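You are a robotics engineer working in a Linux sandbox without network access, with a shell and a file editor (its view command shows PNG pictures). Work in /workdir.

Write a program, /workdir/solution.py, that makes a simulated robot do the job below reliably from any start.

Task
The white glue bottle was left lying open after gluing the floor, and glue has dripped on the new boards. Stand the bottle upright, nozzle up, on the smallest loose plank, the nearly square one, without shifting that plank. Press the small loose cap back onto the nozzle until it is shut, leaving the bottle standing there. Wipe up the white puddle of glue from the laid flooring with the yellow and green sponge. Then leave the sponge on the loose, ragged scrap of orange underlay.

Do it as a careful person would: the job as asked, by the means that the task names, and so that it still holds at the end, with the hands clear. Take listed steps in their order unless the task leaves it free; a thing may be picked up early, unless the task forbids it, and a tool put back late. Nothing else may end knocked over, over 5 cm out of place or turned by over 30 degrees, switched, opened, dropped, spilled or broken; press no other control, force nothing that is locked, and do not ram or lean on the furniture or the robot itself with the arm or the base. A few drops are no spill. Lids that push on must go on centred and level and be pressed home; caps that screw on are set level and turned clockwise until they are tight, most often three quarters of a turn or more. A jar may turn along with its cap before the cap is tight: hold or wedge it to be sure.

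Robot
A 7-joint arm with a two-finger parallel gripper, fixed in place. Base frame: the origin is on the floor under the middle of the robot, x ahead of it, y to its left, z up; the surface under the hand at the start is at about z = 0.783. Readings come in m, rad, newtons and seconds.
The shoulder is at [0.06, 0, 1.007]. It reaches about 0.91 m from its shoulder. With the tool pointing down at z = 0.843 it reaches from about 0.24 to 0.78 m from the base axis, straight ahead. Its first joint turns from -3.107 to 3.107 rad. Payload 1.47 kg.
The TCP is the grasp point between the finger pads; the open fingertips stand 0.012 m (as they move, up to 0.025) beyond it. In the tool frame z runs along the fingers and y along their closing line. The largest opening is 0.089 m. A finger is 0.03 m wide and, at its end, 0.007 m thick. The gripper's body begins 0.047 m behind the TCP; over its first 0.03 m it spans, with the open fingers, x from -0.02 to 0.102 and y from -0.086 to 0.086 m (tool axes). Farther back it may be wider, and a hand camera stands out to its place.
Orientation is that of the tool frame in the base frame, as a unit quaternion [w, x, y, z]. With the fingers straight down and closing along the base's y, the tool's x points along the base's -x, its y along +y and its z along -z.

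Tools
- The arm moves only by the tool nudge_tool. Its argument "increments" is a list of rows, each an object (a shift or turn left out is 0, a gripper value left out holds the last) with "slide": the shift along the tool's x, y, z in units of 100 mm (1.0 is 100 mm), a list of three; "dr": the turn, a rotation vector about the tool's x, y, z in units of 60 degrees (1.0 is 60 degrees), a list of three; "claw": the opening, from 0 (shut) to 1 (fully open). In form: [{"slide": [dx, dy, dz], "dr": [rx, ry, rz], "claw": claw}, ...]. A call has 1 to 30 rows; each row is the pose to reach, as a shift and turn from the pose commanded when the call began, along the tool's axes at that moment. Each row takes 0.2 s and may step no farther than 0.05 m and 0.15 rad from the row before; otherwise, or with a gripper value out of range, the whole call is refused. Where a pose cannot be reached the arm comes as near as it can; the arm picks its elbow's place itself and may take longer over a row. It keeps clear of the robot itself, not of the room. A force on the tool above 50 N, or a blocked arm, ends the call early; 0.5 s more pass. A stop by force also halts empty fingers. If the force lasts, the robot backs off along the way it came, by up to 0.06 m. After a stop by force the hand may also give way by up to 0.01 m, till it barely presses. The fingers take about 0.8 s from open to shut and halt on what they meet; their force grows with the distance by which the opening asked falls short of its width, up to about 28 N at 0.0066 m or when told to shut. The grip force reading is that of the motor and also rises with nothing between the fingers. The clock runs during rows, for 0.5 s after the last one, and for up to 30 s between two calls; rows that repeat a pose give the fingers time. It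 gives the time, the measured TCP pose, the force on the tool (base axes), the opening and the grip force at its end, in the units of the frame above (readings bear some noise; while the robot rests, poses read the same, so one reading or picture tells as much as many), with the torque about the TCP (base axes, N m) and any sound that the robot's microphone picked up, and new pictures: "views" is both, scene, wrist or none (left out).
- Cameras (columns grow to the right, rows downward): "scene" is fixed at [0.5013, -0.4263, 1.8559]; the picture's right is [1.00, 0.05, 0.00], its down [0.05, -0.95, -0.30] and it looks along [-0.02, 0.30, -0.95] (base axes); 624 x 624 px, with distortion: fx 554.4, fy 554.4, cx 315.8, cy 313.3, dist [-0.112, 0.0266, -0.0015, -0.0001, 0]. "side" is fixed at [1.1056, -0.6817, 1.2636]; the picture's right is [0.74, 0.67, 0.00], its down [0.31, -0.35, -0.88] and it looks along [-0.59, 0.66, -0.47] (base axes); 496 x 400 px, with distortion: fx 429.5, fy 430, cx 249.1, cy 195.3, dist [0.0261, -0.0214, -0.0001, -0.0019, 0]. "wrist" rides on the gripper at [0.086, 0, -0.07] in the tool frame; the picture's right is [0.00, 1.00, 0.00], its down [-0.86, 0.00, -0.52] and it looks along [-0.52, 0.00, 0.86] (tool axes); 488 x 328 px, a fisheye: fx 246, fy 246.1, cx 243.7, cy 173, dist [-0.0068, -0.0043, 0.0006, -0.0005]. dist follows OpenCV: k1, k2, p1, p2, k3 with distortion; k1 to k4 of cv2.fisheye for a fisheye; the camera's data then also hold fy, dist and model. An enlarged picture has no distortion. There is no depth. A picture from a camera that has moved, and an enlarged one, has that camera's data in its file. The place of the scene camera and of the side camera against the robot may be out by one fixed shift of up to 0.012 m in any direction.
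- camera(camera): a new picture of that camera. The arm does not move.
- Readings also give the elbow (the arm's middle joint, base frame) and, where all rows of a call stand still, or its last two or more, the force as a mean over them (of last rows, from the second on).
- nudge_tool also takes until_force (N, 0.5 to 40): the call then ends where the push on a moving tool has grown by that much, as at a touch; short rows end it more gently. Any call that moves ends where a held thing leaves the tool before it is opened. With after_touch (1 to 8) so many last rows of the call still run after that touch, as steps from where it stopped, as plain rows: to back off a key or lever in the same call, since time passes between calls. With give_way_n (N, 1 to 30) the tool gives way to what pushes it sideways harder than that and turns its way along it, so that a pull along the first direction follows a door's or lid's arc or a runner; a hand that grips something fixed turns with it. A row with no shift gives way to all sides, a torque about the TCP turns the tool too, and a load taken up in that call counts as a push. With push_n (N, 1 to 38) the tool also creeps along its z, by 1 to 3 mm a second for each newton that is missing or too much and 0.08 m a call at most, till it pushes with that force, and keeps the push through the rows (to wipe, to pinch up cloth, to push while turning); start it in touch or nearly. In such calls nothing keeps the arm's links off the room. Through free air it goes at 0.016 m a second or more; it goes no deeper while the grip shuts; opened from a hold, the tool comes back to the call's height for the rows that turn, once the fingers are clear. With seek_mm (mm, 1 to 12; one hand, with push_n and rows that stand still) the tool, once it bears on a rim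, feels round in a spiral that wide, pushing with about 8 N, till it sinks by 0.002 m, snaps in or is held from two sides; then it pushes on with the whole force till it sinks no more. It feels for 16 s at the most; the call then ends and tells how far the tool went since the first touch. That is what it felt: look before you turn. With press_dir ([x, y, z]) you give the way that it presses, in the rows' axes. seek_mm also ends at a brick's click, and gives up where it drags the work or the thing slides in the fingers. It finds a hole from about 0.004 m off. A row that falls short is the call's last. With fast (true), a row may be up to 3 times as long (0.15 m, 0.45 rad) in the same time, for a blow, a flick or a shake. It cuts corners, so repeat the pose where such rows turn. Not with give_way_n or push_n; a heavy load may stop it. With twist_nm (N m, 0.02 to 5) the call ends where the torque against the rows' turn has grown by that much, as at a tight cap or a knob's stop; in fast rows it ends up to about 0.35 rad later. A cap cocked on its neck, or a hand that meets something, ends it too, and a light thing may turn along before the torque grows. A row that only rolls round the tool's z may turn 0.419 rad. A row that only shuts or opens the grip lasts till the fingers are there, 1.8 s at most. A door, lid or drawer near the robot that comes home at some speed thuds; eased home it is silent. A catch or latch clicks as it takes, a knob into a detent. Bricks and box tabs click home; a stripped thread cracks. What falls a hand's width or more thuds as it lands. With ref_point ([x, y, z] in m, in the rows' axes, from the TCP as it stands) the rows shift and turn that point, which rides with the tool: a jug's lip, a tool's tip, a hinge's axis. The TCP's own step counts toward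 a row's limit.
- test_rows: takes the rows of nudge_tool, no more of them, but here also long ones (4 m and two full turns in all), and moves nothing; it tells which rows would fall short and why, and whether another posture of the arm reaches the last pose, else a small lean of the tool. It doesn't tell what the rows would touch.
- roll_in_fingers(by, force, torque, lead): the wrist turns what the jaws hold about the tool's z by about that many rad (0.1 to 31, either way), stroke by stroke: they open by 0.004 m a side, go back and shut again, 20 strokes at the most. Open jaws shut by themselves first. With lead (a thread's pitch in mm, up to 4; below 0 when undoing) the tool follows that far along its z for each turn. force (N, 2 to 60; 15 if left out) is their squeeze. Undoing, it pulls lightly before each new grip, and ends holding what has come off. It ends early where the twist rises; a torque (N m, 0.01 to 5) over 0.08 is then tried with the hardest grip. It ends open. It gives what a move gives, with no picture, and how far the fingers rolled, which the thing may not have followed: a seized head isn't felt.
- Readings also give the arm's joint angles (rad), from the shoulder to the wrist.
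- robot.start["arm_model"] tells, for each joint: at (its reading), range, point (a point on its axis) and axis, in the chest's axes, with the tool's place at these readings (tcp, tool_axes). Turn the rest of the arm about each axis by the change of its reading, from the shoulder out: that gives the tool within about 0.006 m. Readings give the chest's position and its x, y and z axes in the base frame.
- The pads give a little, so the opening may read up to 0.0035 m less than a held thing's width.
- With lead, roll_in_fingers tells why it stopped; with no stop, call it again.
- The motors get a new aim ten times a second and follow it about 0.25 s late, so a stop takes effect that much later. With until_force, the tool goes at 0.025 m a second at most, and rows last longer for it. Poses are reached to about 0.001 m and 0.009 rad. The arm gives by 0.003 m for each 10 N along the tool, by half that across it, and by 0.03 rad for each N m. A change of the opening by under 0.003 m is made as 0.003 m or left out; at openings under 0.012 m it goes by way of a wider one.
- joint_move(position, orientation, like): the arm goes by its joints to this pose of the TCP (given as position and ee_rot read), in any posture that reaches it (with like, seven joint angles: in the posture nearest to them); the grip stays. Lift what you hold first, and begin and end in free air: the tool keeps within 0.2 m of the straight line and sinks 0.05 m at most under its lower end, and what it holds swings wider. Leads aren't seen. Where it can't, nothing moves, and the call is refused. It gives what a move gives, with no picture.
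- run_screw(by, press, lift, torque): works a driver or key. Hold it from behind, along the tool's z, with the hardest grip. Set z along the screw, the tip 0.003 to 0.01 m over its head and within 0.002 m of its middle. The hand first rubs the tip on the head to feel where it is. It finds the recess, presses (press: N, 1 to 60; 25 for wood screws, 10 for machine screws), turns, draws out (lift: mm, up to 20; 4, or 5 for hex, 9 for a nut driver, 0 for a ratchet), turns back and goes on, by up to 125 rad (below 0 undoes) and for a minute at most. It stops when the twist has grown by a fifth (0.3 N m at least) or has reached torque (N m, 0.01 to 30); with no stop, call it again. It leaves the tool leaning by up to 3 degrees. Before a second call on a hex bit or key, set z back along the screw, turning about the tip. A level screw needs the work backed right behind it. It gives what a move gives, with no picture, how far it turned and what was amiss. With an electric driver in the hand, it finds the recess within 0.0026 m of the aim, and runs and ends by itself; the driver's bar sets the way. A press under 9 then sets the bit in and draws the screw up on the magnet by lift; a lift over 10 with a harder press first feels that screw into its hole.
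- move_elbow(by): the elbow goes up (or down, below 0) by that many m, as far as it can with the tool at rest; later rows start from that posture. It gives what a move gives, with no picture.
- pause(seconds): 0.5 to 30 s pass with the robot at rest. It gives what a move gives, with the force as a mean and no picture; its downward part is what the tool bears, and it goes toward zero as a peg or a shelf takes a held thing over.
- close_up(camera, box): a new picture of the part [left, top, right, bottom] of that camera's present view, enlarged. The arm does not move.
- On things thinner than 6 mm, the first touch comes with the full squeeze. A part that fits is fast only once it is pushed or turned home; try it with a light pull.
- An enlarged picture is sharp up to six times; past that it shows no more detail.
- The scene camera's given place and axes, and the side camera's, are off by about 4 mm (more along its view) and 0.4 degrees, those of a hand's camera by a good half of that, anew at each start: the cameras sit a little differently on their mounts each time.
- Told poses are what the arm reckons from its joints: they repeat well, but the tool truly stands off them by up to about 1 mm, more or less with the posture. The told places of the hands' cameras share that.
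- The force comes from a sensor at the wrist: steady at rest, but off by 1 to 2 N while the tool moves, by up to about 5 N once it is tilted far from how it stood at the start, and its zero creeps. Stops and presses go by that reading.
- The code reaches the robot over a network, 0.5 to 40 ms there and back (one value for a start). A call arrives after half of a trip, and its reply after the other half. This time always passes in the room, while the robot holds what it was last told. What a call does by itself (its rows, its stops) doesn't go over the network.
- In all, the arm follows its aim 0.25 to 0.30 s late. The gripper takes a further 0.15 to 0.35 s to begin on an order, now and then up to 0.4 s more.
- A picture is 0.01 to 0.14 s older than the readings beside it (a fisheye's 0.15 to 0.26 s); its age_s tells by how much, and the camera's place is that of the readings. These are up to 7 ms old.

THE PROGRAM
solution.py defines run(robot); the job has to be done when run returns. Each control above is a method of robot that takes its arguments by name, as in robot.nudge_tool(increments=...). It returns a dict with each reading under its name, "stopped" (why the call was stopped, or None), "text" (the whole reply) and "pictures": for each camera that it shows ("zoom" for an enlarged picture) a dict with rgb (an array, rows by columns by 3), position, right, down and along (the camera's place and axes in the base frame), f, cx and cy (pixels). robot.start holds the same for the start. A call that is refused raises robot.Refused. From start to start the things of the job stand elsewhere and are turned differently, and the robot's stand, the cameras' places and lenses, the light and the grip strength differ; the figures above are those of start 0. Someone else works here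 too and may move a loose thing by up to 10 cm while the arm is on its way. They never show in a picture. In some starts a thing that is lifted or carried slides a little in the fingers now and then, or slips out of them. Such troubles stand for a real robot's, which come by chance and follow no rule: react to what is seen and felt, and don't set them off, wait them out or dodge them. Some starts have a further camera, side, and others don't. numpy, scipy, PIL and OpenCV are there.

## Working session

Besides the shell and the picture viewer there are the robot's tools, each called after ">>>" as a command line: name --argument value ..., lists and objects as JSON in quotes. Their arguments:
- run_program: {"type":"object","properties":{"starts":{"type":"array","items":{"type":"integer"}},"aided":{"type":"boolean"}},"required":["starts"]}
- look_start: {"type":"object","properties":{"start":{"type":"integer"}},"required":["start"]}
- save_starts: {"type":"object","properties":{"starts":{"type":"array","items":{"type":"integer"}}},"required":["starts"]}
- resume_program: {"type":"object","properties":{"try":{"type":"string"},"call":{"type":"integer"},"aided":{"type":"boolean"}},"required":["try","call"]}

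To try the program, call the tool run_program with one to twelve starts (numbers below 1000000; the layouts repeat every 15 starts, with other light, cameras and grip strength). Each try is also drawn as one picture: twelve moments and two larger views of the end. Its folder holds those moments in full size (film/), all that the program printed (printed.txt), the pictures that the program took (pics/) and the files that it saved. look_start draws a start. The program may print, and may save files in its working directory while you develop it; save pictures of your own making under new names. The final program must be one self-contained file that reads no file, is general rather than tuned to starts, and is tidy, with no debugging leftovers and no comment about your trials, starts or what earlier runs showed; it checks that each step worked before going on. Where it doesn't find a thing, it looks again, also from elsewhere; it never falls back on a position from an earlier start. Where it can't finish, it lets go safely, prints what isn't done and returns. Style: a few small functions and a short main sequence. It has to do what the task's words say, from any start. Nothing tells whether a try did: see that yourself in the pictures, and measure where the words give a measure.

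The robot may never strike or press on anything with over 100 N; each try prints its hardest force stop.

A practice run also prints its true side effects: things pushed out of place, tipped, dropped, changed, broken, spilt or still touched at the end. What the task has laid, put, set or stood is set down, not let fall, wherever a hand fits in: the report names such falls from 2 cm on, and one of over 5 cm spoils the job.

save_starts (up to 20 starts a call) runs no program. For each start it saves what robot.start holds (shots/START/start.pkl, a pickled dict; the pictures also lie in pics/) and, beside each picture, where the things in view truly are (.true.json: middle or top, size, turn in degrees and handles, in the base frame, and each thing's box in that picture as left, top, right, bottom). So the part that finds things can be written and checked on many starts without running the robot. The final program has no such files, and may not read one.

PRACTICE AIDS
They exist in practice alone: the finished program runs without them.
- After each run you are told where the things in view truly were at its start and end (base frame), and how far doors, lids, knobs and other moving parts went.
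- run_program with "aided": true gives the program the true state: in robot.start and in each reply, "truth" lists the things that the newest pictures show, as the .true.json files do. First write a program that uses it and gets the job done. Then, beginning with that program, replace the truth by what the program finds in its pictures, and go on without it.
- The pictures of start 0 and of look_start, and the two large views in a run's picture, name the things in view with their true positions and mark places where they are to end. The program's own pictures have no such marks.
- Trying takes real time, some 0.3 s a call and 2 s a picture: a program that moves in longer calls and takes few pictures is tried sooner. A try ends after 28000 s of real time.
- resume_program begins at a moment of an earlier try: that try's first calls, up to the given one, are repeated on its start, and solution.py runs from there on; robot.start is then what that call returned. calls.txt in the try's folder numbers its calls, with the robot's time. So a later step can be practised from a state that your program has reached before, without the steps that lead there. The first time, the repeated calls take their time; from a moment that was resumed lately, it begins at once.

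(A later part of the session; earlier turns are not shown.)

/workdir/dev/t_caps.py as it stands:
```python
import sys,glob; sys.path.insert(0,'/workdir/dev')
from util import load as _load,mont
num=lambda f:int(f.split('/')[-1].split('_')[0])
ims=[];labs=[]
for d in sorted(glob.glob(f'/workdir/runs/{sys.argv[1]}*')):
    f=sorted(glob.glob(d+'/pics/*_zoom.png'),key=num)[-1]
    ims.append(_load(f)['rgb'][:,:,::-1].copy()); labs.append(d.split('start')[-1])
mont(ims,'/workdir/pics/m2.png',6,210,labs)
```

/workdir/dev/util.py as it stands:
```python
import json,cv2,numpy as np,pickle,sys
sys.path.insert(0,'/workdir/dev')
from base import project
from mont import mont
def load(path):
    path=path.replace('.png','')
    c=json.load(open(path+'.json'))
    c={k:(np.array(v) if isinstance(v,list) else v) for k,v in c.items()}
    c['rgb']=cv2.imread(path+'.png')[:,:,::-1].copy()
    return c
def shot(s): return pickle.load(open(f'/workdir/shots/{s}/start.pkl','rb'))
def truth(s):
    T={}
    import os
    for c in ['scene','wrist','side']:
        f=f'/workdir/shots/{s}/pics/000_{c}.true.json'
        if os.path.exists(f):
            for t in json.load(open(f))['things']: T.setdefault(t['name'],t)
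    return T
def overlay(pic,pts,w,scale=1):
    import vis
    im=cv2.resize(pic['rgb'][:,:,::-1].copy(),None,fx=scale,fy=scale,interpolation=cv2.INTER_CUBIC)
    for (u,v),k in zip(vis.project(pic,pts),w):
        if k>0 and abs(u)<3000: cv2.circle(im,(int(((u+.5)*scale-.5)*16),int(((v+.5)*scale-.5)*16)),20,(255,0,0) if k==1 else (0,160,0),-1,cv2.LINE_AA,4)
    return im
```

>>> run_program --starts '[70077,70078,70079,70080,70081,70082,70083,70084,70085,70086,70087,70088]'

```text
start 70077: the program ran to its end; ended at 480 s after 323 calls; force stops 0; side effects: none; picture: runs/049_start70077/film.png
truly, at the start (base frame, m): floor glue bottle middle [0.75, 0.078, 0.813], turned -73.0 degrees; short plank middle [0.378, 0.037, 0.79], turned 0.0 degrees; sponge middle [0.335, -0.092, 0.814]; underlay scrap middle [0.607, -0.456, 0.799], turned -6.0 degrees; nozzle cap middle [0.58, -0.1, 0.796], turned -90.0 degrees
truly, at the end (base frame, m): floor glue bottle middle [0.378, 0.04, 0.917], turned 21.0 degrees; short plank middle [0.378, 0.037, 0.79], turned 0.0 degrees; sponge middle [0.595, -0.458, 0.817]; underlay scrap middle [0.607, -0.456, 0.799], turned -6.0 degrees; nozzle cap middle [0.378, 0.04, 1.028], turned -71.0 degrees
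The job is done.

start 70078: the program ran to its end; ended at 501 s after 325 calls; force stops 0; side effects: none; picture: runs/049_start70078/film.png
truly, at the start (base frame, m): floor glue bottle middle [0.75, 0.078, 0.813], turned -73.0 degrees; short plank middle [0.378, 0.037, 0.79], turned 0.0 degrees; sponge middle [0.38, -0.146, 0.814]; underlay scrap middle [0.663, -0.438, 0.799], turned 173.0 degrees; nozzle cap middle [0.58, -0.1, 0.796], turned -90.0 degrees
truly, at the end (base frame, m): floor glue bottle middle [0.381, 0.037, 0.917], turned 21.0 degrees; short plank middle [0.378, 0.037, 0.79], turned 0.0 degrees; sponge middle [0.681, -0.44, 0.817]; underlay scrap middle [0.664, -0.438, 0.799], turned 173.0 degrees; nozzle cap middle [0.381, 0.037, 1.028], turned -71.0 degrees
The job is done.

start 70079: the program ran to its end; ended at 510 s after 335 calls; force stops 0; side effects: none; picture: runs/049_start70079/film.png
truly, at the start (base frame, m): floor glue bottle middle [0.8, 0.078, 0.813], turned -73.0 degrees; short plank middle [0.428, 0.037, 0.79], turned 0.0 degrees; sponge middle [0.342, -0.304, 0.814]; underlay scrap middle [0.667, -0.448, 0.799], turned 9.0 degrees
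truly, at the end (base frame, m): floor glue bottle middle [0.432, 0.035, 0.917], turned -170.0 degrees; short plank middle [0.428, 0.037, 0.79], turned 0.0 degrees; sponge middle [0.654, -0.451, 0.817]; underlay scrap middle [0.667, -0.449, 0.799], turned 9.0 degrees; nozzle cap middle [0.432, 0.035, 1.028], turned -74.0 degrees
The job is done.

start 70080: the program ran to its end; ended at 857 s after 572 calls; force stops 0; side effects: none; picture: runs/049_start70080/film.png
truly, at the start (base frame, m): floor glue bottle middle [0.7, 0.178, 0.813], turned -73.0 degrees; short plank middle [0.328, 0.137, 0.79], turned 0.0 degrees; sponge middle [0.258, -0.026, 0.814]; underlay scrap middle [0.646, -0.337, 0.799], turned -2.0 degrees; nozzle cap middle [0.53, 0.0, 0.796], turned -90.0 degrees; full plank middle [0.655, 0.392, 0.82], turned -82.0 degrees; full plank middle [0.651, 0.383, 0.805], turned -83.0 degrees; full plank middle [0.647, 0.374, 0.79], turned -83.0 degrees
truly, at the end (base frame, m): floor glue bottle middle [0.332, 0.14, 0.917], turned -168.0 degrees; short plank middle [0.328, 0.138, 0.79], turned 0.0 degrees; sponge middle [0.631, -0.337, 0.817]; underlay scrap middle [0.646, -0.337, 0.799], turned -2.0 degrees
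Looking again: the fingers lost their hold
Looking again: the fingers lost their hold
Looking again: the bottle slid down in the fingers
Looking again: the fingers lost their hold
Looking again: the fingers lost their hold
The job is done.

start 70081: the program ran to its end; ended at 498 s after 318 calls; force stops 0; side effects: none; picture: runs/049_start70081/film.png
truly, at the start (base frame, m): floor glue bottle middle [0.75, 0.178, 0.813], turned -73.0 degrees; short plank middle [0.378, 0.137, 0.79], turned 0.0 degrees; sponge middle [0.383, -0.022, 0.814]; underlay scrap middle [0.605, -0.461, 0.799], turned 61.0 degrees; nozzle cap middle [0.58, 0.0, 0.796], turned -90.0 degrees
truly, at the end (base frame, m): floor glue bottle middle [0.376, 0.141, 0.917], turned -153.0 degrees; short plank middle [0.378, 0.137, 0.79], turned 0.0 degrees; sponge middle [0.601, -0.474, 0.817]; underlay scrap middle [0.606, -0.461, 0.799], turned 61.0 degrees
The job is done.

start 70082: the program ran to its end; ended at 488 s after 313 calls; force stops 0; side effects: none; picture: runs/049_start70082/film.png
truly, at the start (base frame, m): floor glue bottle middle [0.75, 0.128, 0.813], turned -73.0 degrees; short plank middle [0.378, 0.087, 0.79], turned 0.0 degrees; sponge middle [0.403, -0.135, 0.814]; underlay scrap middle [0.706, -0.488, 0.799], turned -46.0 degrees; nozzle cap middle [0.58, -0.05, 0.796], turned -90.0 degrees
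truly, at the end (base frame, m): floor glue bottle middle [0.384, 0.089, 0.917], turned 30.0 degrees; short plank middle [0.378, 0.087, 0.79], turned 0.0 degrees; sponge middle [0.706, -0.481, 0.817]; underlay scrap middle [0.706, -0.488, 0.799], turned -46.0 degrees
The job is done.

start 70083: the program ran to its end; ended at 732 s after 517 calls; force stops 0; side effects: none; picture: runs/049_start70083/film.png
truly, at the start (base frame, m): floor glue bottle middle [0.7, 0.128, 0.813], turned -73.0 degrees; short plank middle [0.328, 0.087, 0.79], turned 0.0 degrees; sponge middle [0.347, -0.067, 0.814]; underlay scrap middle [0.559, -0.489, 0.799], turned -107.0 degrees; nozzle cap middle [0.53, -0.05, 0.796], turned -90.0 degrees; full plank middle [0.655, 0.342, 0.82], turned -82.0 degrees; full plank middle [0.651, 0.333, 0.805], turned -83.0 degrees; full plank middle [0.647, 0.324, 0.79], turned -84.0 degrees
truly, at the end (base frame, m): floor glue bottle middle [0.329, 0.086, 0.917], turned -158.0 degrees; short plank middle [0.328, 0.087, 0.79], turned 0.0 degrees; sponge middle [0.562, -0.473, 0.817]; underlay scrap middle [0.559, -0.489, 0.799], turned -107.0 degrees
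Looking again: the fingers lost their hold
Looking again: the fingers lost their hold
Looking again: the fingers lost their hold
The job is done.

start 70084: the program ran to its end; ended at 642 s after 422 calls; force stops 0; side effects: none; picture: runs/049_start70084/film.png
truly, at the start (base frame, m): floor glue bottle middle [0.75, 0.178, 0.813], turned -73.0 degrees; short plank middle [0.378, 0.137, 0.79], turned 0.0 degrees; sponge middle [0.332, -0.01, 0.814]; underlay scrap middle [0.704, -0.385, 0.799], turned -25.0 degrees; nozzle cap middle [0.58, 0.0, 0.796], turned -90.0 degrees
truly, at the end (base frame, m): floor glue bottle middle [0.38, 0.143, 0.917], turned -152.0 degrees; short plank middle [0.378, 0.137, 0.79], turned 0.0 degrees; sponge middle [0.692, -0.379, 0.817]; underlay scrap middle [0.704, -0.385, 0.799], turned -25.0 degrees
Looking again: the fingers lost their hold
Looking again: the fingers lost their hold
The job is done.

start 70085: the program ran to its end; ended at 580 s after 387 calls; force stops 0; side effects: none; picture: runs/049_start70085/film.png
truly, at the start (base frame, m): floor glue bottle middle [0.7, 0.278, 0.813], turned -73.0 degrees; short plank middle [0.328, 0.237, 0.79], turned 0.0 degrees; sponge middle [0.274, 0.077, 0.814]; underlay scrap middle [0.641, -0.357, 0.799], turned -130.0 degrees; nozzle cap middle [0.53, 0.1, 0.796], turned -90.0 degrees; full plank middle [0.655, 0.492, 0.82], turned -82.0 degrees; full plank middle [0.651, 0.483, 0.805], turned -83.0 degrees; full plank middle [0.647, 0.474, 0.79], turned -83.0 degrees
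truly, at the end (base frame, m): floor glue bottle middle [0.33, 0.239, 0.917], turned -134.0 degrees; short plank middle [0.328, 0.238, 0.79], turned 0.0 degrees; sponge middle [0.655, -0.345, 0.817]; underlay scrap middle [0.641, -0.357, 0.799], turned -130.0 degrees
Looking again: the fingers lost their hold
The job is done.

start 70086: the program ran to its end; ended at 502 s after 330 calls; force stops 0; side effects: none; picture: runs/049_start70086/film.png
truly, at the start (base frame, m): floor glue bottle middle [0.75, 0.328, 0.813], turned -73.0 degrees; short plank middle [0.378, 0.287, 0.79], turned 0.0 degrees; sponge middle [0.314, 0.132, 0.814]; underlay scrap middle [0.768, -0.265, 0.799], turned -32.0 degrees; nozzle cap middle [0.58, 0.15, 0.796], turned -90.0 degrees
truly, at the end (base frame, m): floor glue bottle middle [0.377, 0.289, 0.917], turned -134.0 degrees; short plank middle [0.378, 0.287, 0.79], turned 0.0 degrees; sponge middle [0.756, -0.258, 0.817]; underlay scrap middle [0.768, -0.265, 0.799], turned -32.0 degrees
The job is done.

start 70087: the program ran to its end; ended at 518 s after 341 calls; force stops 0; side effects: none; picture: runs/049_start70087/film.png
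truly, at the start (base frame, m): floor glue bottle middle [0.8, 0.128, 0.813], turned -73.0 degrees; short plank middle [0.428, 0.087, 0.79], turned 0.0 degrees; sponge middle [0.478, -0.145, 0.814]; underlay scrap middle [0.707, -0.456, 0.799], turned -3.0 degrees; nozzle cap middle [0.63, -0.05, 0.796], turned -90.0 degrees
truly, at the end (base frame, m): floor glue bottle middle [0.43, 0.09, 0.917], turned 29.0 degrees; short plank middle [0.428, 0.087, 0.79], turned 0.0 degrees; sponge middle [0.696, -0.458, 0.817]; underlay scrap middle [0.706, -0.455, 0.799], turned -3.0 degrees; nozzle cap middle [0.43, 0.09, 1.028], turned -71.0 degrees
The job is done.

start 70088: the program ran to its end; ended at 491 s after 313 calls; force stops 0; side effects: none; picture: runs/049_start70088/film.png
truly, at the start (base frame, m): floor glue bottle middle [0.75, 0.078, 0.813], turned -73.0 degrees; short plank middle [0.378, 0.037, 0.79], turned 0.0 degrees; sponge middle [0.434, -0.093, 0.814]; underlay scrap middle [0.701, -0.502, 0.799], turned 69.0 degrees; nozzle cap middle [0.58, -0.1, 0.796], turned -90.0 degrees
truly, at the end (base frame, m): floor glue bottle middle [0.383, 0.041, 0.917], turned 21.0 degrees; short plank middle [0.378, 0.037, 0.79], turned 0.0 degrees; sponge middle [0.706, -0.523, 0.817]; underlay scrap middle [0.701, -0.501, 0.799], turned 69.0 degrees; nozzle cap middle [0.383, 0.041, 1.028], turned -50.0 degrees
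The job is done.
```

```bash
cd /workdir/dev; cmp ../solution.py ../runs/049_start70088/solution.py && cmp ../solution.py ../runs/047_start5048/solution.py && echo "same version"; for r in 048 049; do python t_end.py $r; python t_caps.py $r; python - <<E
import cv2,numpy as np
a,b=cv2.imread('/workdir/pics/m.png'),cv2.imread('/workdir/pics/m2.png')
cv2.imwrite('/workdir/pics/check_$r.png',np.vstack([a,b]))
E
done; echo "tries with a slip:"; grep -l "lost their hold\|slid down" ../runs/04[789]_*/printed.txt | wc -l; cat ../runs/04[789]_*/printed.txt | sort | uniq -c; grep -n "open(\|import os\|truth\|pickle\|log(" ../solution.py; python -m pyflakes ../solution.py; grep -n "#" ../solution.py | cut -c1-140
```

```text
same version
tries with a slip:
9
      2 Looking again: the bottle slid down in the fingers
     16 Looking again: the fingers lost their hold
     36 The job is done.
15:UNDERLAY, BOARDS = 0.783, 0.798  # heights of the two working levels
16:HIGH = 1.13  # a hand at this height clears the standing bottle
17:REACH = 0.635  # how far from the shoulder the bottle can be raised about its foot
18:ROUNDS = 15  # steps and second tries allowed for the whole job
19:DROP = 15  # the size of a single drop of glue, in cells of 2 by 2 mm
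20:GREY = np.array([1.05, 1.0, 0.94])  # the tint of the concrete floor in daylight
21:OPEN = 0.089  # the widest opening
22:FAINT, CLEAR, SURE = 0.36, 0.5, 0.62  # scores from which a thing is glimpsed, seen, and beyond doubt
23:TIP = 0.025  # how far nearly shut fingers reach beyond the TCP
24:TOPPLE = 0.9  # the lean of the hand that lays an upturned cap on its side
25:WAIST, SEAT, NOZZLE = 0.125, 0.217, 0.238  # from the bottle's foot: grip, shut cap's mouth, tip
27:# Outlines of the round things: (distance along the axis from the foot, radius).
34:# Edges of one fully open finger in the tool frame.
37:# Balls (x, y, z, radius) that enclose the hand in the tool frame.
44:Site = namedtuple("Site", "bottle cap kerbs", defaults=[np.empty((0, 3))])  # the loose cap and what hems it in
55:# ---------------------------------------------------------------- geometry
182:# ---------------------------------------------------------------- pictures
400:# ---------------------------------------------------------------- the arm
407:        self.picked = None  # where the thing in the hand was taken from
408:        self.gape, self.width = OPEN, 0  # the opening before the grip, and the width of a rigid thing in it
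562:# ---------------------------------------------------------------- finding things
679:# ---------------------------------------------------------------- the bottle
803:# ---------------------------------------------------------------- the cap
946:# ---------------------------------------------------------------- the sponge
1055:# ---------------------------------------------------------------- the job
python3.13: No module named pyflakes
```

View /workdir/pics/check_048.png

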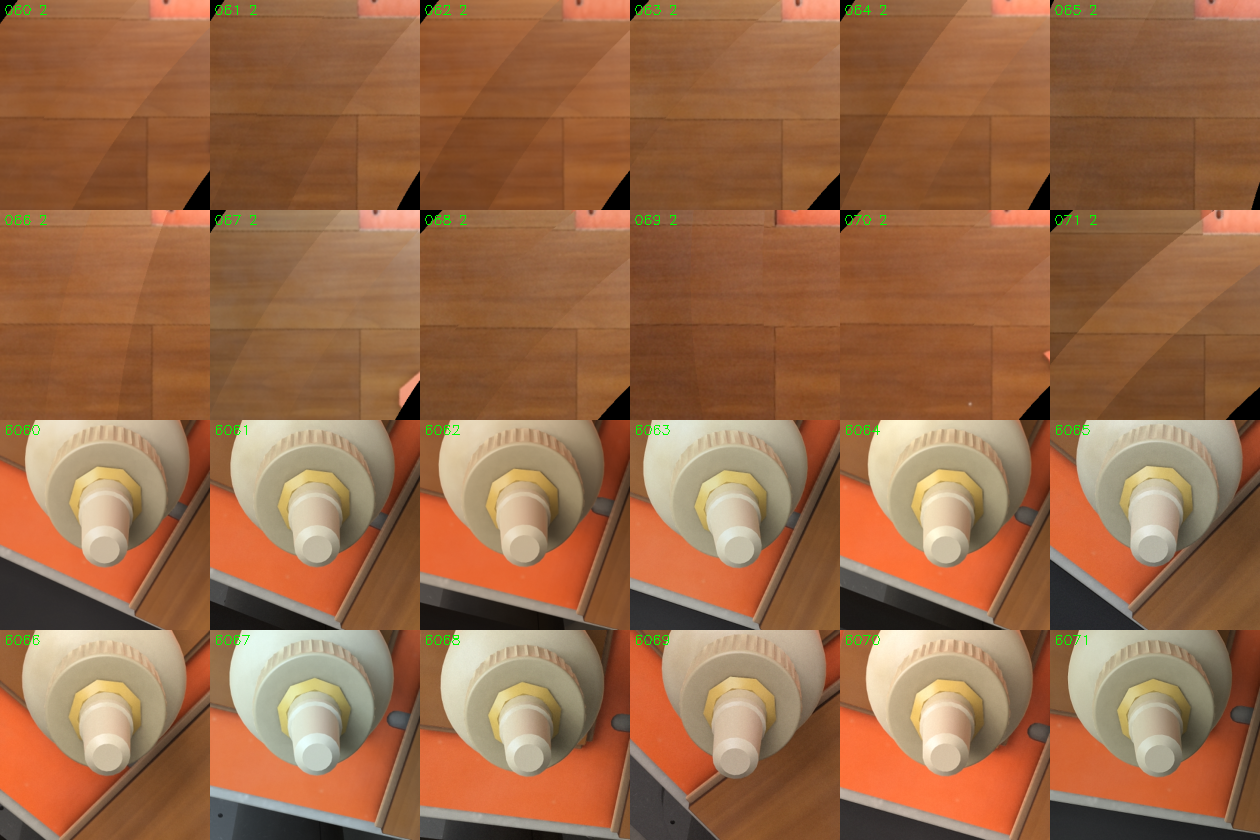

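View /workdir/pics/check_049.png

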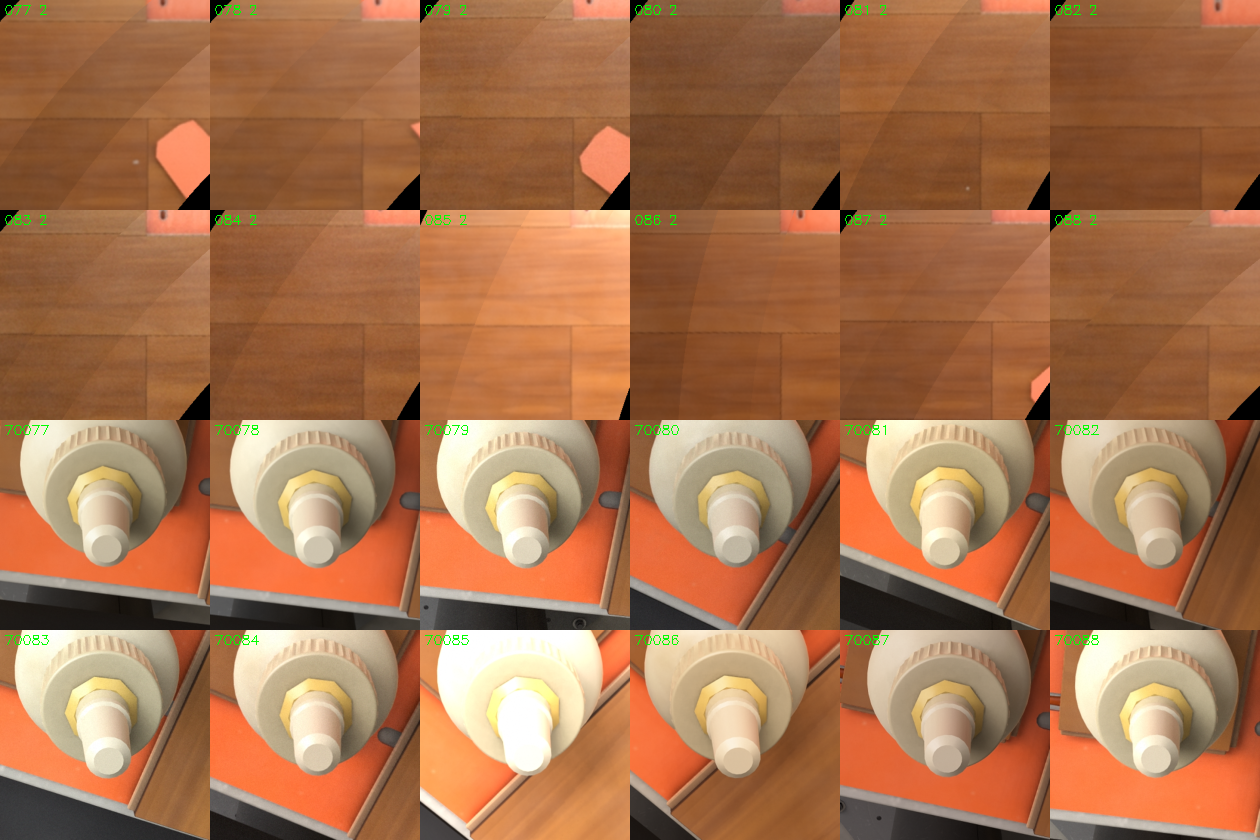

